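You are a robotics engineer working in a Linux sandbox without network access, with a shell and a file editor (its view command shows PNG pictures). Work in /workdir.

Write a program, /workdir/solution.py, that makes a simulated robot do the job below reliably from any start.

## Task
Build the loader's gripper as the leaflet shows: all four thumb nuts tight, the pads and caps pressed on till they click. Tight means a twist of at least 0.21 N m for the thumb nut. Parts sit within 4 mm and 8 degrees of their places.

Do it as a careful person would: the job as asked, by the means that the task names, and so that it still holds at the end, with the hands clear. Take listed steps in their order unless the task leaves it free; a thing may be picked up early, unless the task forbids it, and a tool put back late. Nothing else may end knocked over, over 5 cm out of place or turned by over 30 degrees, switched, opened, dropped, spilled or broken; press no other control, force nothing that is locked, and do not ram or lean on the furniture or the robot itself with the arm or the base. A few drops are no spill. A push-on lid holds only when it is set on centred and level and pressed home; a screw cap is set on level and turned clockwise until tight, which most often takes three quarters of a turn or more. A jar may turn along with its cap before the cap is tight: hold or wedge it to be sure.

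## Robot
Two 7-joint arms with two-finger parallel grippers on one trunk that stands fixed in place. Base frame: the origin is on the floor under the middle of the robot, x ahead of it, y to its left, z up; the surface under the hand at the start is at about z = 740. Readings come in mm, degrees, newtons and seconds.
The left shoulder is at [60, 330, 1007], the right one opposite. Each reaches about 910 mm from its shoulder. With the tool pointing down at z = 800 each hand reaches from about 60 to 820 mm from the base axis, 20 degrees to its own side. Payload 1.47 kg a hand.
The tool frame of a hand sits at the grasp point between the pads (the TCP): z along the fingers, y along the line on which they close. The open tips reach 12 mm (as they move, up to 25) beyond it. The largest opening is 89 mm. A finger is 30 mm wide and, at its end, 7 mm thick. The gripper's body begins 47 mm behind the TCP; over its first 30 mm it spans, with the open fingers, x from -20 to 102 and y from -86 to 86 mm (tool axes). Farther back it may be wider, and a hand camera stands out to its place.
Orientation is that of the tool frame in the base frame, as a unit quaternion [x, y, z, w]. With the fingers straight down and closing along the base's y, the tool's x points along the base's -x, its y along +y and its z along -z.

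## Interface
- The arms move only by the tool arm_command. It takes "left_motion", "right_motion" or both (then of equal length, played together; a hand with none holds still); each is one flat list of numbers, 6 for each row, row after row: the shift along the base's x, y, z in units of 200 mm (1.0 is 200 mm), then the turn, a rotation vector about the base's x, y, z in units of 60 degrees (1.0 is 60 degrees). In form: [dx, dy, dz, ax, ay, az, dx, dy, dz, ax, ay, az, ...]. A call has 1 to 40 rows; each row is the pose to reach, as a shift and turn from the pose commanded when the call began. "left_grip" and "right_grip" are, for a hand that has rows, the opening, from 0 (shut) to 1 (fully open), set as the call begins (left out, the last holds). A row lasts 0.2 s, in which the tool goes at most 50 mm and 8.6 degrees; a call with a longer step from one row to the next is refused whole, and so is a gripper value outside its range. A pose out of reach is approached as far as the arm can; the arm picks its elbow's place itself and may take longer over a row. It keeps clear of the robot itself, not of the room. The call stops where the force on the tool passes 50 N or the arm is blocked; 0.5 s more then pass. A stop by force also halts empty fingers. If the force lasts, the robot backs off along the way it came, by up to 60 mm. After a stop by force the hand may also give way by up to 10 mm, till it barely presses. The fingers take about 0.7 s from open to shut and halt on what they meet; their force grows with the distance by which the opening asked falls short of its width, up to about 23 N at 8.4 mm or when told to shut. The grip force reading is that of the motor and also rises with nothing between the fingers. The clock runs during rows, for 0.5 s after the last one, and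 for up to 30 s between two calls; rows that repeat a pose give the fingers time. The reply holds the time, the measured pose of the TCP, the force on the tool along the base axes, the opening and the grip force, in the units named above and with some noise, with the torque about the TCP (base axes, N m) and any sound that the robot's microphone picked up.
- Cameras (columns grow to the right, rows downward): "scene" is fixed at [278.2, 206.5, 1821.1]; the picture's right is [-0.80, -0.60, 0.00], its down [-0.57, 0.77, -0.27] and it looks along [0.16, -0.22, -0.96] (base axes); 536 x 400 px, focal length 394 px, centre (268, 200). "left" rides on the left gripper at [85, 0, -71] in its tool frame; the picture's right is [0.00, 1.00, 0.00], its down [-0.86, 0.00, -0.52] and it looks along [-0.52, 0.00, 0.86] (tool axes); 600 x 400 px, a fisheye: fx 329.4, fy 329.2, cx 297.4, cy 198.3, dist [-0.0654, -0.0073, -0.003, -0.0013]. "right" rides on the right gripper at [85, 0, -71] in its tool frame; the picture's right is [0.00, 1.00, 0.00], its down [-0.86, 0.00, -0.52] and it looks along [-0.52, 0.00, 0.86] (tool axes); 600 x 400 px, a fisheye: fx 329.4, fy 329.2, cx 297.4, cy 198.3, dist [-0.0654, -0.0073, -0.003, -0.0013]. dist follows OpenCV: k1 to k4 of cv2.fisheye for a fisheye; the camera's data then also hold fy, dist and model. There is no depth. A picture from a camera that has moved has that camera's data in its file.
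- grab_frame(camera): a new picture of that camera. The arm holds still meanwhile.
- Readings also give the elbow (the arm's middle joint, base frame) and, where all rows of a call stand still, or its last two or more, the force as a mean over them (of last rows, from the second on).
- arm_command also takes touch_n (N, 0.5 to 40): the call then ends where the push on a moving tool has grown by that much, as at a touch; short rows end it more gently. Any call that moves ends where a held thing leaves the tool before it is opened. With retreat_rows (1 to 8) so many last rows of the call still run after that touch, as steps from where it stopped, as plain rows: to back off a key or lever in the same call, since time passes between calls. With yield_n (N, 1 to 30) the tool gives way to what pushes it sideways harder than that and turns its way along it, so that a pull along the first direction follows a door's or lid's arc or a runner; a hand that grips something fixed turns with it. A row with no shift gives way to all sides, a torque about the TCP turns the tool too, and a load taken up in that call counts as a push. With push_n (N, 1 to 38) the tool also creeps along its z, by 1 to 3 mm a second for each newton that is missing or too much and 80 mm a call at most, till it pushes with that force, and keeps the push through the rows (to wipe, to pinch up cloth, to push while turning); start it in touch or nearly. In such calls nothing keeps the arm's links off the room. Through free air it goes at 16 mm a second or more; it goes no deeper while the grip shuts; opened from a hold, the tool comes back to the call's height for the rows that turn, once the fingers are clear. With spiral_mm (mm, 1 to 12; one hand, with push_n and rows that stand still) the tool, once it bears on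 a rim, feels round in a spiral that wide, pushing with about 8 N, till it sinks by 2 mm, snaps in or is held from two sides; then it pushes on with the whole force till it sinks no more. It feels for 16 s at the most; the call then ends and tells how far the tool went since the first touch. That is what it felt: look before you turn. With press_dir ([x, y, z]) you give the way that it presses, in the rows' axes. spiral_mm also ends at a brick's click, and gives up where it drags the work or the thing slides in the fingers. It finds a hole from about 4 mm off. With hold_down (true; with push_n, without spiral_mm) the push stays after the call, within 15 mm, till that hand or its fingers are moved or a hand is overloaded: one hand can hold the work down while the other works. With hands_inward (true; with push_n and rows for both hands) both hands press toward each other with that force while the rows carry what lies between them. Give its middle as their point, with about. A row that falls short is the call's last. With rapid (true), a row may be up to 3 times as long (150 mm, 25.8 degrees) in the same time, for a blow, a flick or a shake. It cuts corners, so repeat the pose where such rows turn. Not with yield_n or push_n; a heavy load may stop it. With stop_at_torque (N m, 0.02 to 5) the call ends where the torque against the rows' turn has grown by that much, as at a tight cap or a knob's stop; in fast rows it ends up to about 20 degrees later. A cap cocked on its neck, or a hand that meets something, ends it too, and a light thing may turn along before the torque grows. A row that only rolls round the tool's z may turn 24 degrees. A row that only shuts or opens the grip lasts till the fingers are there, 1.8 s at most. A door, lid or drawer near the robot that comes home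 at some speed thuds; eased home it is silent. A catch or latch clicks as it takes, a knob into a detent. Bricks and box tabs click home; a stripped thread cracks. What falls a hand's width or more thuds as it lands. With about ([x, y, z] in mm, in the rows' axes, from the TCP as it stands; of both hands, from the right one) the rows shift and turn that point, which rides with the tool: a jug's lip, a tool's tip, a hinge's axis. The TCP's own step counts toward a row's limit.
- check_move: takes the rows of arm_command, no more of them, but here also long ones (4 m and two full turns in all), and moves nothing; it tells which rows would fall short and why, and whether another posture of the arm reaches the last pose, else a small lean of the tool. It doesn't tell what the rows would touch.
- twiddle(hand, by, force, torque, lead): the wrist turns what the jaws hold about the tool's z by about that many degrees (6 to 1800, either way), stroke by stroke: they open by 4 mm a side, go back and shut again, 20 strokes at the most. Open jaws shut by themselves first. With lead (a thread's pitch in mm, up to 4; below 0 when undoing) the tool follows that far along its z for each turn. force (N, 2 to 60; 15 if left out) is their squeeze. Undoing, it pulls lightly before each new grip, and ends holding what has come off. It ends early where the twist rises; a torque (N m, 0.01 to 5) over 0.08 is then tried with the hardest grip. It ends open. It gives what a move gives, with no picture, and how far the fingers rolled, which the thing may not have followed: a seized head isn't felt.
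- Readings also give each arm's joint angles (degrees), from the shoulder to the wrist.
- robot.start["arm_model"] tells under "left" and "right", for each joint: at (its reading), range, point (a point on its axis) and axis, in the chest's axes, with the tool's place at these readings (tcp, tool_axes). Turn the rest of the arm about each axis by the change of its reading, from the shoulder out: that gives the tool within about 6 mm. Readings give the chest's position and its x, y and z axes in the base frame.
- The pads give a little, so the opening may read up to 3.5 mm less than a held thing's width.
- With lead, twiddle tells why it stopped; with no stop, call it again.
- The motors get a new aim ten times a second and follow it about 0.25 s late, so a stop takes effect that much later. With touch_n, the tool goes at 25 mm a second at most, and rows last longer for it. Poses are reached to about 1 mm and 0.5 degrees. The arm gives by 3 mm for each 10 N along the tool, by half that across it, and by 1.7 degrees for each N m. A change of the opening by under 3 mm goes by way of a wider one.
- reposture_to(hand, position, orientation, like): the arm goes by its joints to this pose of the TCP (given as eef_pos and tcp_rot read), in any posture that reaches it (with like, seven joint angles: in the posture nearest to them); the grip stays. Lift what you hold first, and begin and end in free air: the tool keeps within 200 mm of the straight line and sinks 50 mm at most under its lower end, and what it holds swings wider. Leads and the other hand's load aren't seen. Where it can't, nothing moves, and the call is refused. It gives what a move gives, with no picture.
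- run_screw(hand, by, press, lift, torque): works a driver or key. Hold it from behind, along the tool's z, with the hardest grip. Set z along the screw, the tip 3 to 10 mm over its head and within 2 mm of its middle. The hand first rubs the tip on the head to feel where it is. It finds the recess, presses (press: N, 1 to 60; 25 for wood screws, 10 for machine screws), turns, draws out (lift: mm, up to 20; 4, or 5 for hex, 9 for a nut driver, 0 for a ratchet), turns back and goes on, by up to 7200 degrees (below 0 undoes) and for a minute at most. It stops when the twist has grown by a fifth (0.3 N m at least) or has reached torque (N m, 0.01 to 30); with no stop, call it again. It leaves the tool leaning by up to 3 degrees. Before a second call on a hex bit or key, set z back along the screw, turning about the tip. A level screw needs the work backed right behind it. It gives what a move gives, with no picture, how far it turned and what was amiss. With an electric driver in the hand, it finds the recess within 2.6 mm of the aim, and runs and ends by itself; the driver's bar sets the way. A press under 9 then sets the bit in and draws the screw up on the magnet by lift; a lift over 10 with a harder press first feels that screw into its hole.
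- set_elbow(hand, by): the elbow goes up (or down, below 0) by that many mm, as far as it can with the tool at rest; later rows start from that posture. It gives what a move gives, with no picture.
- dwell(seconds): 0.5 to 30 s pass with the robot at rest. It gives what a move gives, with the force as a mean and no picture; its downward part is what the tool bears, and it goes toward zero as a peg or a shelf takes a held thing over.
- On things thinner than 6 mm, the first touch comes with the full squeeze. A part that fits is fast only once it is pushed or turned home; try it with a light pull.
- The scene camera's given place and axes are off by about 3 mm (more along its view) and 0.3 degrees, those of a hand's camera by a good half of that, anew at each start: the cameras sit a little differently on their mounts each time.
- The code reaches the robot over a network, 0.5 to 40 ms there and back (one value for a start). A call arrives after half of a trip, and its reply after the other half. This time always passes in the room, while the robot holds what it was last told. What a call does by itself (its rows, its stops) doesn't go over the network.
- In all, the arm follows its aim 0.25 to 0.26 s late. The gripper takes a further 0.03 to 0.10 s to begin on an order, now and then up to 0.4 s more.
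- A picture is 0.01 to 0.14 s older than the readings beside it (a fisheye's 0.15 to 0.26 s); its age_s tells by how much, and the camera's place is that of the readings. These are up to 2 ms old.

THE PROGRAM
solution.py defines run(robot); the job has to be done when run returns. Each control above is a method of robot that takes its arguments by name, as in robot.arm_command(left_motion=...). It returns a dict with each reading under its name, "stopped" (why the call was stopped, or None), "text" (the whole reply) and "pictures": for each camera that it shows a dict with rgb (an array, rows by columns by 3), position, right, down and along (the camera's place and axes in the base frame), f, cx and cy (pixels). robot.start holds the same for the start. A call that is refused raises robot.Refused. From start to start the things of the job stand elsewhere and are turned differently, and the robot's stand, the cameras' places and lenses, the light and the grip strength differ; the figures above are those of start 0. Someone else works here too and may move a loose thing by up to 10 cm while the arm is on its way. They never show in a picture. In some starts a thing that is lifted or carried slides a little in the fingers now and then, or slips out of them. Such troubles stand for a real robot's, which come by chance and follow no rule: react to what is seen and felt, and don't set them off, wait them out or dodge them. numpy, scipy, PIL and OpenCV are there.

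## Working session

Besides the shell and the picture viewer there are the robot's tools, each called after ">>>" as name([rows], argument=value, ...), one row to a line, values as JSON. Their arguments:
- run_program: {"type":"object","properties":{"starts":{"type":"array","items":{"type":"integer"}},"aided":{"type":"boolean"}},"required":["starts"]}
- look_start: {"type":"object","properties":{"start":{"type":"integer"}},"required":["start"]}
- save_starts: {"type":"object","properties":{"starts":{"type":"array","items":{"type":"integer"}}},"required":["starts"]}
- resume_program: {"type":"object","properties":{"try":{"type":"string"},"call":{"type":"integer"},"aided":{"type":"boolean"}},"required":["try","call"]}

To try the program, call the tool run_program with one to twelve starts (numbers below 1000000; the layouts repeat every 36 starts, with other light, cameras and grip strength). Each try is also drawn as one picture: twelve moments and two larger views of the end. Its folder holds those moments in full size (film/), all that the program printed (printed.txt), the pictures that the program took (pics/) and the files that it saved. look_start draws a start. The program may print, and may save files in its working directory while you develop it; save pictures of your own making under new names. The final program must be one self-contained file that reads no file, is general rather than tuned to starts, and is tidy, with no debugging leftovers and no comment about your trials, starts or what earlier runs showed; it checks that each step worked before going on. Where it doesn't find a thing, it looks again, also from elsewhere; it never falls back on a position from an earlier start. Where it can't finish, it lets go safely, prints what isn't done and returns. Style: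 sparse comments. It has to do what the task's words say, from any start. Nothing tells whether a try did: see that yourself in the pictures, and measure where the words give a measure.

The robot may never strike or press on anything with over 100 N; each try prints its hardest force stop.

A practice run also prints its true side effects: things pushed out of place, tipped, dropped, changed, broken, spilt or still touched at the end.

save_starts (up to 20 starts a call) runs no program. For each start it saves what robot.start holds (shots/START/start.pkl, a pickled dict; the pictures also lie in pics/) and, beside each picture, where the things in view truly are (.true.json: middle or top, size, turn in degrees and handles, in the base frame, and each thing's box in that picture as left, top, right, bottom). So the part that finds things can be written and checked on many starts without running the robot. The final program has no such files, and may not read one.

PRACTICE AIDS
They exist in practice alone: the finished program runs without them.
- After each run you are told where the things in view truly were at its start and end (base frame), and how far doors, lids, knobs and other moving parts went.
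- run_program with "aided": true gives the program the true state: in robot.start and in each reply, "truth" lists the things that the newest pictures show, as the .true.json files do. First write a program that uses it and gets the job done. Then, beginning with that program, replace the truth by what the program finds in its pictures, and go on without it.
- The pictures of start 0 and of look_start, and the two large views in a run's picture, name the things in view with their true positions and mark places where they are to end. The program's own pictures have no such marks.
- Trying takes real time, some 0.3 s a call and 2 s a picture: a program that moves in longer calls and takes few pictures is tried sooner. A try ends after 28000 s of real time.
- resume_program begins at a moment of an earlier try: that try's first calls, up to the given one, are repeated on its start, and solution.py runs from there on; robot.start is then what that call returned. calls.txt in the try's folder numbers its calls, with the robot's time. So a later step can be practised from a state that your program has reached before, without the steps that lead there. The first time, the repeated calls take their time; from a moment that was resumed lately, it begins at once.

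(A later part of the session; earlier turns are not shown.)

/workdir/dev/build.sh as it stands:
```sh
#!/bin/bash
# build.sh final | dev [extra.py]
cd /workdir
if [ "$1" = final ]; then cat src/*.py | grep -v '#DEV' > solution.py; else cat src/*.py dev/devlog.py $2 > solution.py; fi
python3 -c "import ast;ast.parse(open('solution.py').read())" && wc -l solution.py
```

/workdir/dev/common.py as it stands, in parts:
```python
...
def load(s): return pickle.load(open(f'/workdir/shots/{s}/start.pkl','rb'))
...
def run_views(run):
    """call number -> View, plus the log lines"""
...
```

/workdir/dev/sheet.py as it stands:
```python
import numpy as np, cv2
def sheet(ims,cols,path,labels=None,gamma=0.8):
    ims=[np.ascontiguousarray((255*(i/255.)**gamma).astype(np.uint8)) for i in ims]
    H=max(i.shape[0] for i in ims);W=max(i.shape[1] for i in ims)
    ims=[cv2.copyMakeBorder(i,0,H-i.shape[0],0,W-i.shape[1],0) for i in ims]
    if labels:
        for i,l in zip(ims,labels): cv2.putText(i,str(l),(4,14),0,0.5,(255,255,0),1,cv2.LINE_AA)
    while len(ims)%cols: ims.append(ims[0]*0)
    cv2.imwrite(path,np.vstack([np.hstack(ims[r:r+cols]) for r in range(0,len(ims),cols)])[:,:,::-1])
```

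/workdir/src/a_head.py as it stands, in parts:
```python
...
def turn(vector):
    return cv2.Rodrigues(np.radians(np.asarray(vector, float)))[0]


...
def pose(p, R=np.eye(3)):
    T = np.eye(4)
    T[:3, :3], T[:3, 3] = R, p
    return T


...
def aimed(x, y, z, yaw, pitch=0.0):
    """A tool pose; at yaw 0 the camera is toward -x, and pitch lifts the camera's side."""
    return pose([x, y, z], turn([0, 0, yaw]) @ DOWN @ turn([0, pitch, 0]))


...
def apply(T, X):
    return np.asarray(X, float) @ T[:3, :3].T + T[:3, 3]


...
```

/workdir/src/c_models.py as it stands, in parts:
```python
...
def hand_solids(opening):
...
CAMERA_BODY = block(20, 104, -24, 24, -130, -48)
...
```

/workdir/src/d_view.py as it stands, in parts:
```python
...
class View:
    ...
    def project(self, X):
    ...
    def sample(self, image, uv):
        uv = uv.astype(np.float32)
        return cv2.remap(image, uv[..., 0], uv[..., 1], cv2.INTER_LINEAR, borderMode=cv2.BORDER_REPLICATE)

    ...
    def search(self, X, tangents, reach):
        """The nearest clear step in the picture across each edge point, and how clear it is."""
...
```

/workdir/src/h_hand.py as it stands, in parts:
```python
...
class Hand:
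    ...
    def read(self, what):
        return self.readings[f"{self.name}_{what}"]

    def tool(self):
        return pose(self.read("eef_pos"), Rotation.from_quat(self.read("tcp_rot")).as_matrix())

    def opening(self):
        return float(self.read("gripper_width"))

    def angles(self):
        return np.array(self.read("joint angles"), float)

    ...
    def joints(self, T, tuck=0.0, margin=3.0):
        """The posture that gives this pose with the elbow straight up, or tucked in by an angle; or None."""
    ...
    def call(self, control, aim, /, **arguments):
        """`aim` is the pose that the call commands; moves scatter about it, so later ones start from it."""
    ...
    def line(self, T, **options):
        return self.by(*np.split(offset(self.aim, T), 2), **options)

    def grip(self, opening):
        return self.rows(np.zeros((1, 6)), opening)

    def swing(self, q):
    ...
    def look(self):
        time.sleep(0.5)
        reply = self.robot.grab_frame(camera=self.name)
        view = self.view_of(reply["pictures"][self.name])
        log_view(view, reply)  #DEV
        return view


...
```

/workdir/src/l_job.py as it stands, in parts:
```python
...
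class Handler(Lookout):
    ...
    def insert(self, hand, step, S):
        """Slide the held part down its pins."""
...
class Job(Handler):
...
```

```bash
cd /workdir; head -12 /tmp/mon.txt; cat > dev/digest.sh <<'EOF'
#!/bin/bash
for d in /workdir/runs/$1*; do echo "--- ${d##*/} $(grep -h '^END' $d/log.txt)"; python3 - $d/log.txt <<'PY'
import sys,re
out=[]
for l in open(sys.argv[1]):
    w=l.split()
    if not w: continue
    if w[0]=='==': step=' '.join(w[1:4]); continue
    if w[0]=='INJECT': out.append(f'\n  [{step}] INJ '+re.sub(r'\.\d+','',l[7:].strip()))
    elif w[0]=='TROUBLE': out.append('!'+l[8:48].strip().replace('the ',''))
    elif w[0]=='hunt': out.append('h')
    elif w[0]=='suspect': out.append('s')
    elif w[0]=='pose': m=re.search(r'\[(.*?)\] (\S+) (\S+) (\d+)',l); out.append('pose(%s t%.0f %s)'%(re.sub(r'\.\d+|,','',m[1]),float(m[2]),m[3]))
    elif w[0] in('shove','straighten','REFUSED','gone'): out.append(w[0]+(w[1] if w[0]=='straighten' else ''))
    elif w[0]=='clearing' : out.append('set'+str(round(float(w[4]))))
    elif w[0]=='slide': out.append('slide'+w[3])
print(' '.join(out))
PY
done
EOF
chmod +x dev/digest.sh; dev/digest.sh 018 | cut -c1-700
```

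```text
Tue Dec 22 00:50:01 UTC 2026
 00:50:01 up  5:46,  0 users,  load average: 20.42, 10.95, 4.91
USER       PID %CPU %MEM    VSZ   RSS TTY      STAT START   TIME COMMAND
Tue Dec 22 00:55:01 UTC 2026
 00:55:01 up  5:51,  0 users,  load average: 9.06, 10.72, 6.56
USER       PID %CPU %MEM    VSZ   RSS TTY      STAT START   TIME COMMAND
--- 018_start1 END real 4060.48 cpu 462.19

  [395 port cap] INJ port cap [440, 99, 785] !port cap slipped out h gone s pose(425 111 747 t92 0.75) set12 h 
  [476 jaw pad] INJ jaw pad [571, -172, 818] !jaw pad slipped out h s pose(575 -173 792 t2 0.62) set0 slide-0.08]
--- 018_start10 END real 4378.06 cpu 525.76
slide-3.94] !fingers met something on their way d 
  [281 spacer sleeve] INJ spacer sleeve [560, -252, 788] !spacer sleeve slipped out h s pose(522 -221 749 t90 0.73) set30 h 
  [495 jaw pad] INJ jaw pad [472, -31, 829] !jaw pad slipped out h !fingers met something on their way d !fingers met something on their way d !fingers met something on their way d !fingers met something on their way d !fingers met something on their way d !fingers met something on their way d !fingers met something on their way d !fingers met something on their way d set0
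--- 018_start11 END real 4839.04 cpu 634.24

  [43 air cylinder] INJ air cylinder [478, 355, 762] !air cylinder slipped out h slide-0.15] slide1.88] !fingers met something on their way d !fingers met something on their way d !fingers met something on their way d !fingers met something on their way d !fingers met something on their way d !fingers met something on their way d set0 set0 
  [501 thumb nut] INJ thumb nut [636, -101, 807] !thumb nut slipped out h s pose(729 -102 758 t180 0.79) set105 h s pose(715 -377 752 t77 0.75) set0 h set0
--- 018_start13 END real 323.27 cpu 56.89
h s
--- 018_start14 END real 4337.62 cpu 528.02
set0 
  [64 thumb nut] INJ thumb nut [712, 109, 816] !thumb nut slipped out h s s pose(715 110 808 t1 0.76) set0 set0 
  [267 toggle link] INJ toggle link [538, -245, 772] !toggle link slipped out h set0 set0 shove h shove h shove h set0 h set0
--- 018_start18 END real 5249.3 cpu 915.04

  [19 slide rail] INJ slide rail [584, -32, 846] !slide rail slipped out h set0 !thumb nut didn't come tight h gone h s pose(634 109 802 t0 0.77) set0 !fingers missed gone !flanged bush isn't where it was set0 slide2.3] set0 set0 
  [358 toggle link] INJ toggle link [641, 10, 846] !toggle link slipped out h s pose(683 -17 780 t89 0.65) set45 h h s pose(528 -112 748 t90 0.67) set46 h s pose(603 346 748 t91 0.78) set46 h s pose(599 339 748 t89 0.77) set46 h s pose(607 343 748 t89 0.79) set46 h s pose(606 332 748 t89 0.71) set46 h s pose(600 342 748 t90 0.74) set46 h s pose(603 343 748 t91 0.78) set46 h gone !toggle link isn't where it was h gone !toggle link isn't where it was h s pose(603 344 748 t91 0.78) set46 h s pose(612 330 749 t91 0.77) set46
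--- 018_start19 END real 5046.5 cpu 810.87
h h s slide-1.85] 
  [67 air cylinder] INJ air cylinder [623, 217, 828] !air cylinder slipped out h gone s s pose(550 242 770 t11 0.72) set0 h !thumb nut didn't come tight h h h h s s pose(585 159 802 t0 0.81) slide-0.16] slide0.14] slide1.48] shove h set0 !cover plate slipped out h shove h set0 
  [573 port cap] INJ port cap [566, 190, 832] !port cap slipped out h gone !port cap isn't where it was h gone s pose(570 190 784 t0 0.78) !fingers met something on their way d set0 slide-0.05] !jaw pad doesn't go onto its pins set0 slide-0.01] !jaw pad doesn't go onto its pins set0 slide-0.03]
--- 018_start3 END real 6694.9 cpu 1667.43
slide1.66] set0 
  [342 thumb nut] INJ thumb nut [481, -35, 819] !thumb nut slipped out h h h h h h h h h h h h !no thumb nut is to be found h h h h h h h h h h h h !no thumb nut is to be found h h h h h h h h h h h h !no thumb nut is to be found h h h h h h h h h h h h !no thumb nut is to be found h h h h h h h h h h h h !no thumb nut is to be found h h h h h h h h h h h h !no thumb nut is to be found h h h h h h h h h h h h !no thumb nut is to be found h h h h h h h h h h h h !no thumb nut is to be found h h h h h h h h h h h h !no thumb nut is to be found h h h h h h h h h h h h !no thumb nut is to be found h h h h h h h h h h h h !no thumb nut is to be found h h h h h h h h h h h h !no thumb nut is to be
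--- 018_start4 END real 4815.69 cpu 622.86

  [160 finger lever] INJ finger lever [464, 104, 846] !finger lever slipped out h slide1.29] set0 h 
  [482 jaw pad] INJ jaw pad [416, -378, 762] !jaw pad slipped out h h gone !jaw pad isn't where it was h h gone !jaw pad isn't where it was h h gone !jaw pad isn't where it was h h gone !jaw pad isn't where it was h h gone !jaw pad isn't where it was h h slide-0.42] !jaw pad doesn't go onto its pins set0 gone !jaw pad isn't where it was h h s pose(367 -154 752 t91 0.78) set21 h
--- 018_start5 END real 4682.23 cpu 588.24
slide-3.48] 
  [117 flanged bush] INJ flanged bush [631, 37, 831] !flanged bush slipped out h s pose(790 32 750 t106 0.76) !fingers met something on their way d set91 h s pose(704 268 750 t90 0.78) set30 REFUSED h 
  [267 finger lever] INJ finger lever [585, -59, 846] !finger lever slipped out h s pose(613 -112 800 t5 0.87) set5 h set0 set0 h
--- 018_start6 END real 4278.74 cpu 529.48
set0 
  [104 thumb nut] INJ thumb nut [628, -166, 793] !thumb nut slipped out h gone s pose(559 -178 752 t75 0.65) s pose(538 -258 758 t179 0.67) !fingers met something on their way d set0 h 
  [104 thumb nut] INJ thumb nut [436, -293, 762] !thumb nut slipped out h slide2.65] slide2.29] set0 set0 set119 h s pose(513 -338 754 t89 0.73) set0 h set0 set0
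--- 018_start9 END real 4552.85 cpu 594.69
set0 
  [42 air cylinder] INJ air cylinder [784, 191, 766] !air cylinder slipped out h set0 set0 !thumb nut didn't come tight h h h h s s pose(585 159 805 t1 0.75) slide-0.13] slide1.65] set0 slide-0.03] slide-0.15] set0 set0 
  [518 port cap] INJ port cap [640, 85, 835] !port cap slipped out h s pose(643 76 820 t39 0.65) set0 h slide-0.07] !jaw pad doesn't go onto its pins set0 slide-0.03] straighten1.05
```

```bash
cd /workdir; for s in 18 19 9; do n=$(grep -n "didn't come tight" runs/018_start$s/log.txt | head -1 | cut -d: -f1); echo "--- $s"; sed -n "$((n-9)),$((n))p" runs/018_start$s/log.txt | cut -c1-330; done; grep -h ' twid ' runs/018_*/log.txt | sed 's/.*j3\/7 \[[^]]*\]//' | sed 's/[0-9]\+/N/g' | sort | uniq -c | cut -c1-260
```

```text
--- 18
  #139 t=478.2 r arm_ {'right_motion': ([51.4, 379.8, 54.8, 0.8, -2.0, 30.1], 16)} -> [633.5, 108.6, 863.9] F [-0.7, 0.0, -0.1] M [-0.03, -0.01, 0.02] w 28.0 j3/7 [6.3, 114.1]  
  #140 t=478.9 r arm_ {'right_motion': ([0.0, 0.0, -8.8, -0.0, 0.0, 0.0], 1)} -> [633.6, 108.5, 855.2] F [-0.2, -0.4, 1.0] M [0.02, -0.01, 0.01] w 28.0 j3/7 [6.2, 114.3]  
  #141 t=482.2 r arm_ {'touch_n': 8, 'right_motion': ([0.3, 0.2, -22.2, -0.6, 0.8, -0.0], 14)} -> [634.8, 108.9, 838.9] F [-0.2, 0.2, 7.0] M [-0.07, 0.2, 0.01] w 28.0 j3/7 [6.1, 113.9]  
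SEAT thumb nut 8.01
  #142 t=544.8 r twid {'by': 1000, 'lead': 1.25, 'torque': 0.3} -> [634.6, 109.8, 838.7] F [0.2, -0.4, 0.0] M [0.01, -0.01, 0.02] w 41.7 j3/7 [-11.1, 175.5]  {'fingers rolled': 700.0, 'strokes': 7}
  #143 t=611.3 r twid {'by': 1000, 'lead': 1.25, 'torque': 0.3} -> [634.4, 110.1, 836.7] F [1.1, 1.2, 0.7] M [-0.01, -0.02, 0.01] w 41.7 j3/7 [13.6, -91.1]  {'fingers rolled': 697.0, 'strokes': 7}
  #144 t=672.2 r twid {'by': 1000, 'lead': 1.25, 'torque': 0.3} -> [635.5, 110.5, 835.9] F [0.1, 0.0, -0.7] M [-0.01, 0.01, -0.02] w 41.7 j3/7 [13.1, -115.9]  {'fingers rolled': 339.0, 'strokes': 10}
  #145 t=735.2 r twid {'by': 1000, 'lead': 1.25, 'torque': 0.3} -> [634.0, 110.9, 834.8] F [-0.7, 0.5, -0.2] M [0.0, -0.02, -0.01] w 41.7 j3/7 [14.0, -127.4]  {'fingers rolled': 405.0, 'strokes': 10}
  #146 t=736.4 r arm_ {'right_motion': ([-0.1, -0.3, 40.0, 1.2, -1.6, 0.0], 3)} -> [635.2, 111.1, 874.1] F [-0.7, -1.1, 0.4] M [0.01, 0.01, 0.0] w 41.7 j3/7 [14.3, -126.9]  
TROUBLE the thumb nut didn't come tight
--- 19
  #178 t=644.7 r repo {} -> [585.2, 159.8, 878.6] F [0.5, 0.3, -0.9] M [0.0, 0.0, -0.02] w 27.9 j3/7 [-1.3, 117.4]  
  #179 t=645.6 r arm_ {'right_motion': ([0.0, 0.0, -23.0, -0.7, 0.7, 0.0], 2)} -> [585.8, 159.8, 857.6] F [0.5, 0.3, 1.5] M [-0.01, 0.03, 0.02] w 27.9 j3/7 [-1.4, 117.7]  
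  #180 t=648.2 r arm_ {'touch_n': 8, 'right_motion': ([0.3, 0.3, -22.2, -0.7, 0.7, 0.0], 14)} -> [585.1, 159.5, 839.7] F [1.0, 0.1, -0.1] M [0.03, 0.0, 0.01] w 27.9 j3/7 [-1.3, 117.6] stopped in row 10 (right hand): TOUCH; the commanded pose now lies on the row's line, as far along as the tool got 
SEAT thumb nut 7.85
  #181 t=715.1 r twid {'by': 1000, 'lead': 1.25, 'torque': 0.3} -> [585.2, 160.1, 836.3] F [-0.4, 0.6, 1.6] M [0.0, -0.02, 0.01] w 41.7 j3/7 [1.8, 39.0]  {'fingers rolled': 1000.0, 'strokes': 7}
  #182 t=776.4 r twid {'by': 1000, 'lead': 1.25, 'torque': 0.3} -> [583.3, 160.4, 835.4] F [0.5, -0.3, -0.3] M [0.01, -0.02, 0.02] w 41.7 j3/7 [-2.0, 55.5]  {'fingers rolled': 937.0, 'strokes': 7}
  #183 t=826.0 r twid {'by': 1000, 'lead': 1.25, 'torque': 0.3} -> [584.6, 160.7, 837.7] F [4.4, 3.8, -0.8] M [-0.03, 0.02, 0.04] w 27.9 j3/7 [-1.5, -103.3] the arm has no room for the strokes {'fingers rolled': 149.0, 'strokes': 8}
  #184 t=827.7 r arm_ {'right_grip': 0.4, 'right_motion': ([0.0, 0.0, 0.0, 0.0, 0.0, 0.0], 1)} -> [584.6, 160.7, 837.6] F [-0.1, -0.1, -0.5] M [-0.01, -0.01, -0.01] w 35.5 j3/7 [-1.4, -103.2]  
  #185 t=829.0 r arm_ {'right_motion': ([0.2, 0.3, 40.0, 1.7, -1.8, 0.0], 3)} -> [583.6, 159.9, 877.5] F [-0.4, -0.4, -0.1] M [0.02, 0.0, -0.03] w 35.5 j3/7 [-1.3, -103.2]  
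TROUBLE the thumb nut didn't come tight
--- 9
  #146 t=491.7 r repo {} -> [560.6, -347.6, 810.1] F [-0.1, 0.6, -0.3] M [-0.05, -0.02, -0.01] w 27.5 j3/7 [-1.4, 27.8]  
  #147 t=496.7 r arm_ {'right_motion': ([23.4, 507.4, 54.7, 0.7, -0.9, 45.2], 22)} -> [584.4, 159.3, 865.9] F [-0.2, 0.2, 0.2] M [0.04, -0.01, -0.01] w 27.5 j3/7 [10.2, 30.8]  
  #148 t=497.4 r arm_ {'right_motion': ([0.0, 0.0, -8.8, -0.3, 0.4, 0.0], 1)} -> [583.6, 159.1, 856.0] F [-0.2, -0.4, 0.7] M [0.02, -0.02, 0.01] w 27.5 j3/7 [10.2, 30.8]  
  #149 t=500.9 r arm_ {'touch_n': 8, 'right_motion': ([0.3, 0.3, -22.2, -0.3, 0.4, 0.0], 14)} -> [583.8, 159.7, 839.6] F [1.2, -1.0, 0.9] M [-0.05, -0.02, -0.01] w 27.5 j3/7 [9.9, 30.9] stopped in row 14 (right hand): TOUCH; the commanded pose now lies on the row's line, as far along as the tool got 
SEAT thumb nut 7.54
  #150 t=561.6 r twid {'by': 1000, 'lead': 1.25, 'torque': 0.3} -> [585.4, 159.5, 836.1] F [-0.3, -0.6, -0.3] M [0.01, 0.0, -0.02] w 41.1 j3/7 [-6.7, 104.4]  {'fingers rolled': 977.0, 'strokes': 7}
  #151 t=590.3 r twid {'by': 1000, 'lead': 1.25, 'torque': 0.3} -> [584.3, 159.3, 835.3] F [0.2, -0.7, 0.1] M [-0.07, 0.0, 0.01] w 27.6 j3/7 [-61.3, 175.6] the arm has no room for the strokes {'fingers rolled': 100.0, 'strokes': 5}
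  #152 t=591.2 r arm_ {'right_grip': 0.4, 'right_motion': ([0.0, 0.0, 0.0, 0.0, 0.0, 0.0], 1)} -> [584.2, 159.3, 835.2] F [0.6, 0.3, -0.8] M [0.03, -0.05, 0.0] w 35.5 j3/7 [-61.3, 175.6]  
  #153 t=592.5 r arm_ {'right_motion': ([0.1, -0.1, 40.0, 1.0, -1.1, -0.0], 3)} -> [583.9, 159.5, 875.9] F [-0.1, 0.7, 0.5] M [-0.01, -0.03, 0.01] w 35.5 j3/7 [-61.4, 175.7]  
TROUBLE the thumb nut didn't come tight
     84   {'fingers rolled': N.N, 'strokes': N}
      2  the arm has no room for the strokes {'fingers rolled': N.N, 'strokes': N}
     41  the twist at the wrist rose to the torque asked for {'fingers rolled': N.N, 'strokes': N}
```

```bash
cd /workdir; python3 - <<'EOF'
import re,glob
rows=[]
for f in sorted(glob.glob('runs/01[268]_*/log.txt')):
    L=open(f).read().split('\n'); cur=None; prev=None
    for l in L:
        m=re.match(r'\s+#\d+ t=\S+ (\w) (\w+) .*-> \[(\S+), (\S+), .*j3/7 \[(\S+), (\S+)\](.*)',l)
        if not m: continue
        if m[2]=='twid':
            if cur is None: cur=[m[1],round(float(m[3])),round(float(m[4])),f.split('/')[1][:3]+'.'+f.split('start')[1].split('/')[0],prev,[]]; rows.append(cur)
            r=re.search(r"rolled': (\S+), 'strokes': (\d+)",l); cur[-1].append(f"{float(r[1]):.0f}/{r[2]}({float(m[5]):.0f},{float(m[6]):.0f})"+('T' if 'twist at' in l else 'X' if 'no room' in l else ''))
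        else: cur=None; prev=(round(float(m[5])),round(float(m[6])))
for r in sorted(rows,key=lambda r:(r[0],r[2],r[1])): print(*r[:5],' '.join(r[5]))
EOF
```

```text
l 635 110 018.18 (0, 111) 88/3(3,83)T
l 666 110 016.2 (-11, -119) 1000/7(5,-33) 1000/7(28,-124) 171/3(17,-70)T
l 715 110 016.14 (0, -12) 1000/7(19,-104) 960/6(30,-160) 208/4(-3,26)T
l 715 110 018.14 (3, -56) 1000/7(26,-146) 910/6(29,-156) 41/2(0,9)T
l 715 110 018.18 (-4, 47) 1000/7(10,-48) 1000/7(26,-142) 156/3(19,-102)T
l 585 160 018.9 (-1, 108) 1000/6(40,-156) 86/3(15,-30)T
l 586 160 018.19 (-1, 108) 110/3(9,41)T
l 665 160 018.19 (-7, -122) 950/6(28,-157) 900/6(33,-155) 321/4(18,-75)T
l 665 160 018.6 (-4, -121) 1000/7(6,-37) 1000/7(28,-127) 171/3(19,-82)T
l 665 160 018.9 (-6, 103) 1000/6(37,-158) 1000/7(21,-85) 163/3(12,-40)T
l 435 210 016.8 (-9, -116) 940/6(1,-157) 890/6(5,-148) 311/5(7,-32)T
l 515 210 016.8 (-14, 117) 1000/6(20,-157) 900/6(23,-157) 260/5(9,-26)T
r 589 -76 018.5 (12, 75) 990/7(-14,155) 1000/7(-3,80) 179/4(4,41)T
r 661 -76 018.5 (10, 27) 1000/7(-13,118) 1000/7(-0,44) 174/4(9,-3)T
r 489 -75 018.4 (11, 93) 1000/7(15,13) 1000/7(4,111) 181/3(8,68)T
r 561 -75 018.4 (6, 74) 990/7(-12,158) 900/6(-13,158) 285/4(4,47)T
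r 539 -26 012.0 (0, 107) 950/6(-10,154) 1110/7(-18,176) 128/4(1,70)T
r 661 -26 016.2 (6, -106) 1000/6(-26,162) 1000/7(-8,88) 181/3(2,35)T
r 539 -25 018.1 (11, 111) 950/6(-8,156) 1000/7(2,79) 213/3(1,81)T
r 539 -25 018.10 (11, 111) 950/6(-8,155) 900/6(-10,155) 311/4(2,74)T
r 539 -25 018.11 (17, -112) 1000/6(-16,156) 900/6(-13,157) 285/4(9,30)T
r 590 -25 016.2 (10, -72) 1000/7(3,28) 1000/7(-12,122) 171/3(-2,72)T
r 611 -25 018.1 (5, 121) 940/6(-15,154) 910/6(-19,161) 311/4(-5,87)T
r 611 -25 018.10 (10, 123) 1000/7(6,42) 1000/7(-14,134) 161/3(-5,87)T
r 611 -25 018.11 (5, -59) 1000/7(0,39) 1000/7(-15,133) 161/3(-6,88)T
r 612 -25 012.0 (-1, 119) 1120/7(-16,152) 910/6(-20,162) 134/4(4,41)T
r 640 -25 018.14 (11, 92) 970/6(-16,152) 910/6(-20,162) 286/4(-1,59)T
r 710 -25 016.14 (7, -64) 1000/7(-0,36) 1000/7(-12,133) 156/3(-4,69)T
r 712 -25 018.14 (5, -34) 1000/7(-3,65) 990/7(-15,153) 135/3(-6,95)T
r 589 24 018.19 (8, 112) 950/6(-14,154) 1000/7(-3,79) 221/4(-2,74)T
r 561 25 018.3 (-1, 65) 1000/7(-16,158) 900/6(-16,160) 260/4(6,38)T
r 588 25 018.9 (9, 113) 1000/7(9,33) 1000/7(-11,126) 171/3(-3,84)T
r 589 25 018.6 (15, -111) 1000/6(-22,156) 900/6(-19,158) 286/4(4,41)T
r 661 25 018.19 (10, 94) 970/6(-15,156) 900/6(-17,156) 311/4(-1,58)T
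r 661 25 018.6 (7, -12) 1000/7(-6,84) 980/6(-17,161) 208/4(14,-37)T
r 661 25 018.9 (10, -116) 1000/6(-20,154) 900/6(-18,156) 260/5(11,-25)T
r 666 59 018.5 (12, -54) 1000/7(1,41) 1000/7(-13,137) 155/3(-6,86)T
r 485 60 018.4 (15, 124) 1000/7(13,43) 1000/7(-16,131) 181/3(-7,87)T
r 565 60 018.4 (22, -88) 1000/7(10,7) 1000/7(-7,100) 181/3(3,49)T
r 585 60 018.5 (17, -91) 1000/7(8,6) 1000/7(-8,99) 181/3(2,47)T
r 439 75 016.8 (25, -95) 1000/6(-12,165) 890/6(-6,159) 286/4(12,45)T
r 511 75 016.8 (26, -38) 1000/7(7,54) 1000/7(-11,148) 141/3(-2,101)T
r 635 108 018.14 (10, -65) 1000/7(4,33) 1000/7(-10,130) 162/3(-3,80)T
r 535 110 012.0 (1, -107) 1190/7(-25,172) 890/6(-20,165) 101/3(2,56)T
r 535 110 018.1 (14, 123) 940/6(-12,154) 1000/7(-1,79) 222/4(-4,94)T
r 535 110 018.10 (16, 64) 1000/7(-14,152) 910/6(-18,161) 260/4(8,32)T
r 535 110 018.11 (19, -99) 1000/6(-22,164) 1000/7(-5,91) 162/3(6,41)T
r 585 110 016.2 (0, 114) 950/6(-16,158) 900/6(-18,158) 311/4(-4,83)T
r 615 110 012.0 (0, -66) 1130/7(-18,159) 900/6(-16,159) 148/3(-5,89)T
r 615 110 018.1 (17, -106) 1000/6(-18,163) 890/6(-15,154) 285/4(3,34)T
r 615 110 018.11 (13, 28) 1000/7(-9,121) 940/6(-16,159) 248/5(7,11)T
r 616 110 018.10 (2, -21) 1000/7(-5,77) 980/6(-16,154) 184/4(7,4)T
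r 635 110 016.14 (11, -95) 1000/7(6,4) 1000/7(-6,102) 166/3(0,53)T
r 635 110 018.18 (6, 114) 700/7(-11,176) 697/7(14,-91) 339/10(13,-116) 405/10(14,-127)
r 485 160 018.3 (11, 98) 970/6(-14,160) 900/6(-15,158) 311/4(3,68)T
r 565 160 018.3 (12, -117) 1000/6(-18,153) 1000/7(-3,78) 163/3(6,26)T
r 585 160 018.19 (-1, 118) 1000/7(2,39) 937/7(-2,56) 149/8(-2,-103)X
r 585 160 018.9 (10, 31) 977/7(-7,104) 100/5(-61,176)X
r 586 160 018.6 (15, -88) 1000/7(6,10) 1000/7(-7,107) 155/3(1,52)T
```

```bash
cd /workdir; show(){ f=runs/018_start$1/log.txt; n=$(grep -n "$2" $f | sed -n "${3}p" | cut -d: -f1); echo "--- $1 $3"; sed -n "$((n-$4)),$((n+${5:-0}))p" $f | sed "s/'\(left\|right\)_motion'/m/; s/; the commanded pose.*//" | cut -c1-200; }; show 10 "fingers met" 1 9; show 10 "fingers met" 2 9;  show 10 "fingers met" 3 9; show 11 "fingers met" 1 9; show 11 "fingers met" 2 9; declare -f show > dev/fn.sh
```

```text
--- 10 1
choose spacer sleeve [426.79, -523.39, 740.0] right True -0.74 36 tilt 0.0
  #251 t=898.4 r arm_ {'right_grip': 0.4, m: ([0.0, 0.0, 0.0, 0.0, 0.0, 0.0], 1)} -> [299.9, -329.9, 1059.5] F [0.0, 0.1, -0.4] M [-0.01, -0.02, -0.04] w 35.7 j3/7 [0.0, -0.2]  
  #252 t=901.0 l repo {} -> [299.4, 330.2, 1059.5] F [-0.7, 0.0, 0.0] M [0.03, -0.04, 0.0] w 88.8 j3/7 [0.0, -0.1]  
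  #253 t=903.0 r repo {} -> [427.5, -522.2, 827.2] F [1.4, 2.8, -0.1] M [-0.19, 0.06, 0.07] w 34.9 j3/7 [-4.4, -27.8]  
  #254 look right [426.94, -522.27, 826.54]
pre spacer sleeve [426.55, -523.68, 740.0] [-0.23, -0.3, 0.0] 0.0
  #255 t=905.2 r arm_ {m: ([-0.2, -0.3, -15.9, 0.0, 0.0, 0.0], 1)} -> [426.9, -522.5, 810.8] F [0.8, 7.1, 3.1] M [-0.47, 0.08, 0.01] w 34.9 j3/7 [-4.5, -27.4]  
  #256 t=906.1 r arm_ {'touch_n': 4, m: ([0.0, 0.0, -42.0, 0.0, 0.0, -0.0], 9)} -> [425.5, -522.6, 810.0] F [-1.1, 6.8, 2.1] M [-0.41, -0.02, -0.1] w 34.9 j3/7 [-4.7, -27.2] stopped in row 2 (right ha
  #257 t=907.1 r arm_ {m: ([0.0, 0.0, 45.0, 0.0, 0.0, 0.0], 2)} -> [424.1, -522.1, 851.4] F [1.1, 4.2, -3.6] M [-0.06, 0.07, 0.03] w 34.8 j3/7 [-4.9, -28.0]  
TROUBLE the fingers met something on their way down
--- 10 2
  #527 t=1845.4 r arm_ {m: ([0.0, 0.0, 3.2, 0.0, 0.0, 0.0], 1)} -> [536.0, -59.2, 908.1] F [-0.5, 0.2, -0.1] M [-0.01, 0.01, -0.01] w 40.0 j3/7 [-1.5, 166.1]  
  #528 t=1852.2 r repo {} -> [472.1, -35.2, 907.6] F [1.0, 0.4, -0.2] M [0.04, -0.03, -0.03] w 40.0 j3/7 [3.1, -143.9]  
  #529 t=1853.5 r arm_ {m: ([0.0, 0.0, -79.9, -0.0, 0.0, 0.0], 4)} -> [471.8, -33.7, 828.7] F [-1.1, -0.2, -0.1] M [0.01, -0.01, -0.02] w 40.0 j3/7 [3.6, -143.1]  
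  #530 look right [471.22, -34.98, 828.36]
pre jaw pad [471.74, -34.82, 740.0] [0.07, 0.41, 0.0] 0.0
over jaw pad [11, 2]
  #531 t=1855.7 r arm_ {m: ([0.1, 0.4, -16.0, 0.0, -0.0, 0.0], 1)} -> [472.0, -34.2, 813.7] F [-0.2, -0.3, 0.3] M [0.02, -0.01, -0.03] w 40.0 j3/7 [3.7, -142.9]  
  #532 t=1858.2 r arm_ {'touch_n': 4, m: ([0.0, 0.0, -42.0, 0.0, -0.0, 0.0], 9)} -> [472.2, -34.4, 776.2] F [-0.8, 0.0, 0.4] M [0.05, -0.13, 0.0] w 40.0 j3/7 [1.9, -143.3] stopped in row 9 (right hand
  #533 t=1859.2 r arm_ {m: ([0.0, 0.0, 45.0, 0.0, 0.0, 0.0], 2)} -> [471.7, -34.6, 820.2] F [-0.7, 0.1, -0.4] M [-0.02, 0.02, -0.03] w 40.0 j3/7 [2.7, -143.4]  
TROUBLE the fingers met something on their way down
--- 10 3
  #545 t=1886.6 r repo {} -> [300.3, -330.3, 1060.1] F [0.1, 0.0, -0.1] M [-0.03, 0.01, 0.0] w 88.6 j3/7 [-0.2, 0.0]  
  #546 t=1890.0 l repo {} -> [471.8, -34.9, 847.8] F [-0.3, 0.1, 0.5] M [0.01, -0.02, -0.01] w 40.2 j3/7 [1.0, -108.4]  
  #547 t=1891.0 l arm_ {m: ([0.0, -0.0, -20.0, 0.0, 0.0, -0.0], 2)} -> [471.1, -34.5, 829.1] F [0.0, -0.3, 0.0] M [-0.02, -0.01, 0.0] w 40.2 j3/7 [1.2, -108.3]  
  #548 look left [470.72, -34.47, 829.03]
pre jaw pad [472.17, -34.52, 740.0] [0.43, 0.29, 0.0] 0.0
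over jaw pad [18, 9]
  #549 t=1893.0 l arm_ {m: ([0.4, 0.3, -16.0, -0.0, -0.0, 0.0], 1)} -> [472.2, -34.4, 812.6] F [1.2, 0.7, 0.6] M [0.03, 0.0, -0.01] w 40.2 j3/7 [1.3, -108.3]  
  #550 t=1895.5 l arm_ {'touch_n': 4, m: ([0.0, 0.0, -42.0, -0.0, -0.0, 0.0], 9)} -> [472.1, -34.3, 776.7] F [-0.4, 0.1, 0.1] M [-0.03, -0.04, -0.03] w 40.2 j3/7 [1.6, -107.9] stopped in row 9 (left h
  #551 t=1896.4 l arm_ {m: ([0.0, 0.0, 45.0, 0.0, 0.0, 0.0], 2)} -> [472.3, -34.4, 821.3] F [-0.3, 0.1, -0.5] M [0.01, -0.02, 0.01] w 40.2 j3/7 [2.3, -107.9]  
TROUBLE the fingers met something on their way down
--- 11 1
pins 46.26
choose toggle link [497.09, -219.49, 740.0] right False 5.96 34 tilt 8.0
  #230 t=862.0 r arm_ {'right_grip': 0.38, m: ([0.0, 0.0, 0.0, 0.0, 0.0, 0.0], 1)} -> [535.8, -59.2, 904.5] F [0.7, 1.1, -0.7] M [-0.04, 0.02, -0.01] w 34.7 j3/7 [-1.6, 166.3]  
  #231 t=869.0 r repo {} -> [504.0, -227.0, 831.1] F [0.1, 0.8, -0.1] M [-0.02, -0.01, 0.0] w 34.7 j3/7 [2.0, -128.7]  
  #232 look right [503.85, -227.75, 830.84]
pre toggle link [497.0, -219.54, 740.0] [-0.09, -0.05, 0.0] 132.95
  #233 t=871.3 r arm_ {m: ([-0.1, -0.1, -16.0, -0.0, 0.0, -0.1], 1)} -> [504.5, -226.5, 815.8] F [0.1, 0.4, 0.5] M [-0.04, -0.01, -0.01] w 34.7 j3/7 [2.2, -128.9]  
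  #234 t=873.9 r arm_ {'touch_n': 4, m: ([0.0, 0.0, -42.0, 0.0, -0.0, -0.0], 9)} -> [505.0, -227.3, 775.5] F [0.8, 0.0, 1.0] M [0.05, 0.05, 0.01] w 34.7 j3/7 [2.7, -130.0] stopped in row 9 (right hand
  #235 t=874.8 r arm_ {m: ([0.0, 0.0, 45.0, 0.0, 0.0, 0.0], 2)} -> [504.0, -226.0, 820.1] F [0.4, -0.2, 1.0] M [-0.01, 0.03, 0.01] w 34.7 j3/7 [2.8, -128.6]  
TROUBLE the fingers met something on their way down
--- 11 2
pins 46.26
choose toggle link [497.0, -219.54, 740.0] right False 6.0 34 tilt 0.0
  #246 t=910.4 r arm_ {'right_grip': 0.38, m: ([0.0, 0.0, 0.0, 0.0, 0.0, 0.0], 1)} -> [535.9, -59.2, 904.8] F [-0.3, -0.6, -0.2] M [0.01, -0.03, 0.06] w 33.8 j3/7 [-3.1, 165.6]  
  #247 t=917.2 r repo {} -> [496.6, -219.3, 831.7] F [0.4, 0.3, 0.1] M [0.0, -0.01, 0.02] w 33.8 j3/7 [3.2, -118.4]  
  #248 look right [496.65, -219.87, 831.34]
pre toggle link [497.12, -219.52, 740.0] [0.12, 0.01, 0.0] 132.96
  #249 t=919.5 r arm_ {m: ([0.1, 0.0, -16.0, -0.0, 0.0, 0.0], 1)} -> [498.0, -218.8, 815.2] F [-0.3, -0.5, 0.2] M [0.03, 0.0, -0.01] w 33.8 j3/7 [3.2, -118.3]  
  #250 t=922.1 r arm_ {'touch_n': 4, m: ([0.0, 0.0, -42.0, 0.0, 0.0, 0.0], 9)} -> [498.3, -219.7, 776.7] F [-0.2, -0.3, 1.6] M [0.03, -0.01, -0.02] w 33.8 j3/7 [3.2, -118.0] stopped in row 9 (right ha
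  #251 t=923.0 r arm_ {m: ([0.0, 0.0, 45.0, 0.0, 0.0, 0.0], 2)} -> [495.0, -222.4, 821.4] F [0.5, -0.1, 0.5] M [-0.03, 0.01, 0.02] w 33.8 j3/7 [3.6, -118.5]  
TROUBLE the fingers met something on their way down
```

```bash
cd /workdir; python3 - <<'EOF'
import sys,glob
sys.path.insert(0,'dev')
import cv2,numpy as np
def g(s,n): return cv2.imread(glob.glob(f'runs/018_start{s}/dbg_{n:03d}_*')[0])
ims=[cv2.resize(g(10,254),(600,400)),g(10,530)[200:800,200:1000],g(11,232)[200:800,200:1000],g(11,248)[200:800,200:1000]]
ims=[cv2.resize(i,(600,450)) for i in ims]
cv2.imwrite('v/a.png',np.vstack([np.hstack(ims[:2]),np.hstack(ims[2:])]))
EOF
grep -A8 '^INJECT jaw' runs/018_start10/log.txt | grep -v '#' | cut -c1-150; grep -E '^(new jaw|new toggle)' runs/018_start10/log.txt runs/018_start11/log.txt | cut -c1-150;  grep -E '^(choose toggle|choose jaw)' runs/018_start10/log.txt runs/018_start11/log.txt | cut -c15-150
```

```text
INJECT jaw pad [472.85, -31.8, 829.16]
TROUBLE the jaw pad slipped out
hunt jaw pad []
runs/018_start10/log.txt:new jaw pad [433.77, 10.47, 740.0] 0.0 0.88 0.96 0
runs/018_start10/log.txt:new jaw pad [592.73, -270.02, 740.0] 0.0 0.84 0.85 0
runs/018_start10/log.txt:new toggle link [389.43, -320.22, 740.0] 87.87 0.89 0.8 0
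runs/018_start10/log.txt:new toggle link [441.6, 100.31, 740.0] 111.81 0.88 0.92 0
runs/018_start10/log.txt:new jaw pad [471.74, -35.69, 740.0] 0.0 0.92 0.92 0
runs/018_start11/log.txt:new jaw pad [706.04, 3.17, 740.0] 0.0 0.86 0.99 0
runs/018_start11/log.txt:new toggle link [496.66, -219.13, 740.0] 132.81 0.87 0.83 0
runs/018_start11/log.txt:new jaw pad [396.69, -528.41, 740.0] 0.0 0.92 0.97 0
runs/018_start11/log.txt:new toggle link [383.59, -358.65, 740.0] 52.57 0.89 0.99 0
10/log.txt:choose toggle link [389.6, -320.42, 740.0] right True -0.07 34 tilt 0.0
10/log.txt:choose toggle link [441.87, 100.64, 740.0] left True 0.66 34 tilt 0.0
10/log.txt:choose jaw pad [594.02, -271.86, 740.0] right True 0.09 40 tilt 0.0
10/log.txt:choose jaw pad [434.61, 10.32, 740.0] right True 1.03 40 tilt 0.0
10/log.txt:choose jaw pad [471.67, -35.23, 740.0] right True 1.29 40 tilt 0.0
10/log.txt:choose jaw pad [471.74, -34.82, 740.0] left True 1.98 40 tilt 0.0
10/log.txt:choose jaw pad [472.17, -34.52, 740.0] right True 13.29 40 tilt 0.0
10/log.txt:choose jaw pad [472.03, -34.78, 740.0] left True 14.1 40 tilt 0.0
10/log.txt:choose jaw pad [472.2, -34.02, 740.0] right True 25.29 40 tilt 0.0
10/log.txt:choose jaw pad [471.9, -34.75, 740.0] left True 26.08 40 tilt 0.0
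10/log.txt:choose jaw pad [472.03, -34.63, 740.0] right True 37.29 40 tilt 0.0
10/log.txt:choose jaw pad [471.77, -34.91, 740.0] left True 38.0 40 tilt 0.0
10/log.txt:choose jaw pad [472.33, -34.21, 740.0] right False 4.2 38.9 tilt 0.0
10/log.txt:choose jaw pad [413.48, -26.27, 740.0] right True 0.91 40 tilt 0.0
11/log.txt:choose toggle link [497.09, -219.49, 740.0] right False 5.96 34 tilt 8.0
11/log.txt:choose toggle link [497.0, -219.54, 740.0] right False 6.0 34 tilt 0.0
11/log.txt:choose toggle link [497.12, -219.52, 740.0] right False 6.0 34 tilt 0.0
11/log.txt:choose toggle link [497.42, -219.27, 740.0] right False 6.0 34 tilt 0.0
11/log.txt:choose toggle link [497.35, -219.18, 740.0] right False 6.0 34 tilt 0.0
11/log.txt:choose toggle link [497.26, -219.23, 740.0] left False 6.0 34 tilt 0.0
11/log.txt:choose toggle link [497.09, -218.76, 740.0] right False 8.3 34 tilt 30.0
11/log.txt:choose toggle link [383.58, -358.8, 740.0] right True -0.2 34 tilt 0.0
11/log.txt:choose toggle link [414.59, -186.64, 740.0] right True 0.38 34 tilt 0.0
11/log.txt:choose jaw pad [396.69, -528.41, 740.0] right True -0.76 40 tilt 0.0
11/log.txt:choose jaw pad [707.37, 3.51, 740.0] right False 3.67 38.9 tilt 8.0
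11/log.txt:choose jaw pad [414.88, -25.39, 740.0] right True 0.92 40 tilt 0.0
```

View /workdir/v/a.png

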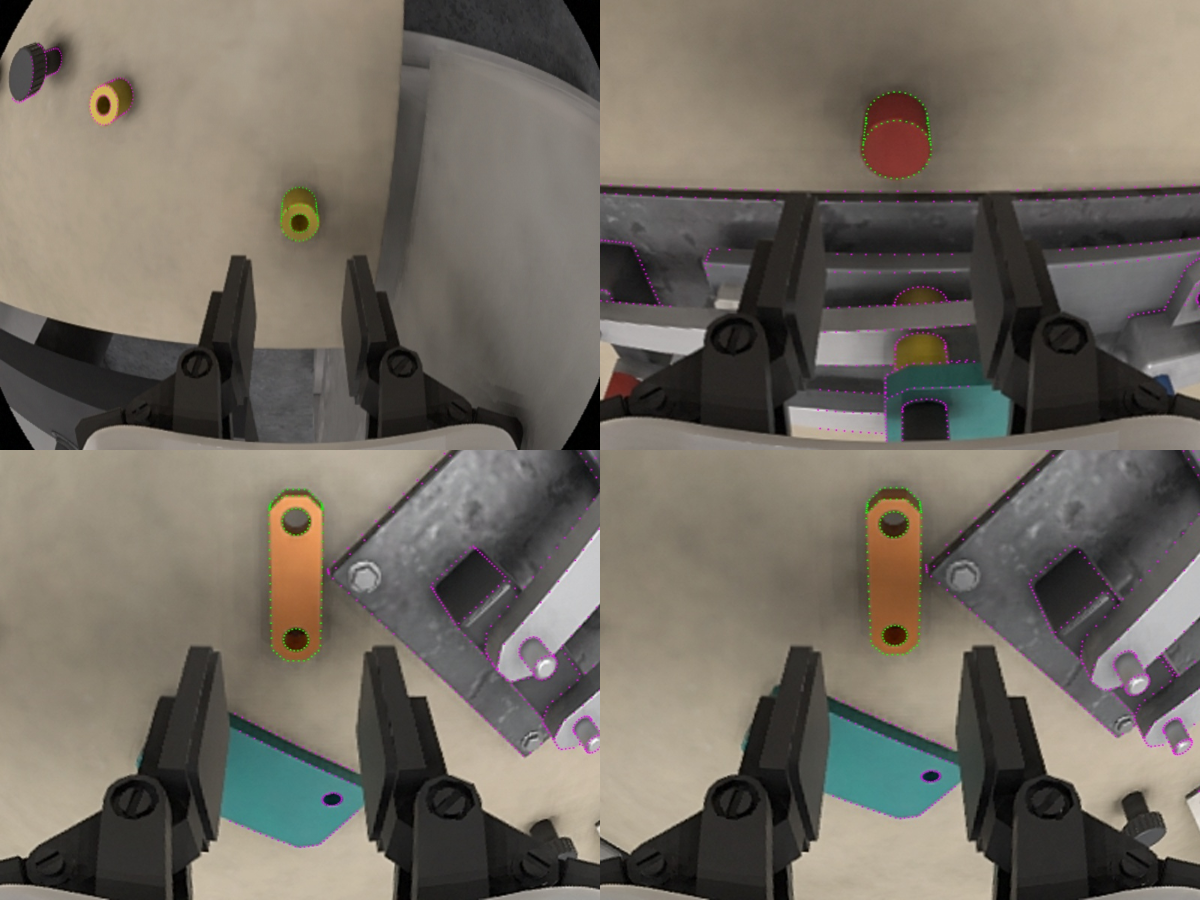

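```bash
cd /workdir; cat > dev/x1.py <<'EOF'
def run(robot):
    job = Job(robot)
    L, R = job.hands
    R.swing(R.joints(aimed(380, -330, 1060, 180)))
    L.swing(L.joints(aimed(420, 60, 960, 180)))
    T = pose([420, -190, 1000], turn([-80, 0, 0]) @ turn([0, 0, -90]))
    R.call("reposture_to", T, hand="right", position=T[:3, 3].tolist(), orientation=Rotation.from_matrix(T[:3, :3]).as_quat().tolist())
    out = []
    for yaw, w in ((180, 89), (180, 36), (90, 36), (90, 89), (90, 0), (135, 36), (270, 36)):
        L.swing(L.joints(aimed(420, 60, 960, yaw)))
        if abs(L.opening() - w) > 3: L.grip(w)
        v = R.look()
        out.append((v.n, L.tool(), L.opening(), L.angles()))
    pickle.dump(out, open('probe.pkl', 'wb'))
EOF
dev/build.sh dev dev/x1.py
```

```text
2058 solution.py
```

>>> run_program(starts=[10])

```text
start 10: the program ran to its end; ended at 31 s after 21 calls; force stops 0; side effects: none; picture: runs/019_start10/film.png
truly, at the start (base frame, mm): air cylinder middle [711.0, 266.0, 761.0], turned -48.0 degrees; slide rail middle [571.0, 359.0, 745.0], turned -30.0 degrees; flanged bush middle [513.0, 262.0, 751.0], turned -87.0 degrees; finger lever middle [375.0, 123.0, 755.0], turned -87.0 degrees; toggle link middle [442.0, 101.0, 746.0], turned 112.0 degrees; spacer sleeve middle [489.0, -423.0, 749.0], turned -66.0 degrees; flanged bush middle [664.0, 372.0, 751.0], turned -143.0 degrees; finger lever middle [385.0, -150.0, 755.0], turned -90.0 degrees; toggle link middle [391.0, -320.0, 746.0], turned -92.0 degrees; spacer sleeve middle [427.0, -523.0, 749.0], turned 139.0 degrees; cover plate middle [710.0, -104.0, 745.0], turned -14.0 degrees; jaw pad middle [435.0, 10.0, 751.0], turned -73.0 degrees; port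 cap middle [345.0, 360.0, 753.0], turned 88.0 degrees; jaw pad middle [595.0, -271.0, 751.0], turned -41.0 degrees; port cap middle [446.0, 303.0, 753.0], turned -113.0 degrees; thumb nut middle [547.0, -453.0, 758.0], turned 36.0 degrees
truly, at the end (base frame, mm): air cylinder middle [711.0, 266.0, 761.0], turned -48.0 degrees; slide rail middle [571.0, 359.0, 745.0], turned -30.0 degrees; flanged bush middle [513.0, 262.0, 751.0], turned -87.0 degrees; finger lever middle [375.0, 123.0, 755.0], turned -87.0 degrees; toggle link middle [442.0, 101.0, 746.0], turned 112.0 degrees; spacer sleeve middle [489.0, -423.0, 749.0], turned -66.0 degrees; flanged bush middle [664.0, 372.0, 751.0], turned -143.0 degrees; finger lever middle [385.0, -150.0, 755.0], turned -90.0 degrees; toggle link middle [391.0, -320.0, 746.0], turned -92.0 degrees; spacer sleeve middle [427.0, -523.0, 749.0], turned 139.0 degrees; cover plate middle [710.0, -104.0, 745.0], turned -14.0 degrees; jaw pad middle [435.0, 10.0, 751.0], turned -73.0 degrees; port cap middle [345.0, 360.0, 753.0], turned 88.0 degrees; jaw pad middle [595.0, -271.0, 751.0], turned -41.0 degrees; port cap middle [446.0, 303.0, 753.0], turned -113.0 degrees; thumb nut middle [547.0, -453.0, 758.0], turned 36.0 degrees
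```

```bash
cd /workdir/dev; cat > t.py <<'EOF'
from common import *
V,lines=run_views('019_start10'); D=pickle.load(open(V.dir+'/probe.pkl','rb')); ims=[]
for i in (0,1,2,6):
    n,T,w,q=D[i]; v=V[n]
    # resample on the vertical plane through the TCP, facing the camera
    c=T[:3,3]; xs,zs=np.meshgrid(np.arange(-140,140,0.5),np.arange(230,-40,-0.5)); P=np.dstack([c[0]+xs,np.full(xs.shape,c[1]),c[2]+zs])
    im=v.sample(v.rgb,v.project(P)); im=np.uint8(255*(im/255.)**0.6)
    for s in hand_solids(w)+[CAMERA_BODY]:
        X=apply(T,s.corners); k=(c[1]-v.eye[1])/(X[:,1]-v.eye[1]); Y=v.eye+(X-v.eye)*k[:,None]
        uv=np.c_[(Y[:,0]-c[0]+140)*2,(230-(Y[:,2]-c[2]))*2]; cv2.polylines(im,[cv2.convexHull(np.int32(uv))],True,(0,255,0),1)
    for x in range(-140,141,20): cv2.line(im,((x+140)*2,530),((x+140)*2,540),(255,0,0)); cv2.putText(im,str(x),((x+140)*2-10,525),0,0.3,(255,255,0))
    for z in range(-20,230,20): cv2.putText(im,str(z),(2,(230-z)*2+3),0,0.35,(255,255,0))
    ims.append(im); print(v.eye-c)
cv2.imwrite('/workdir/v/a.png',np.vstack([np.hstack(ims[:2]),np.hstack(ims[2:])])[:,:,::-1])
EOF
python3 t.py
```

```text
[   0.  -335.2  111.7]
[   0.  -335.2  111.7]
[ 2.000e-01 -3.350e+02  1.119e+02]
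[ 1.000e-01 -3.355e+02  1.119e+02]
```

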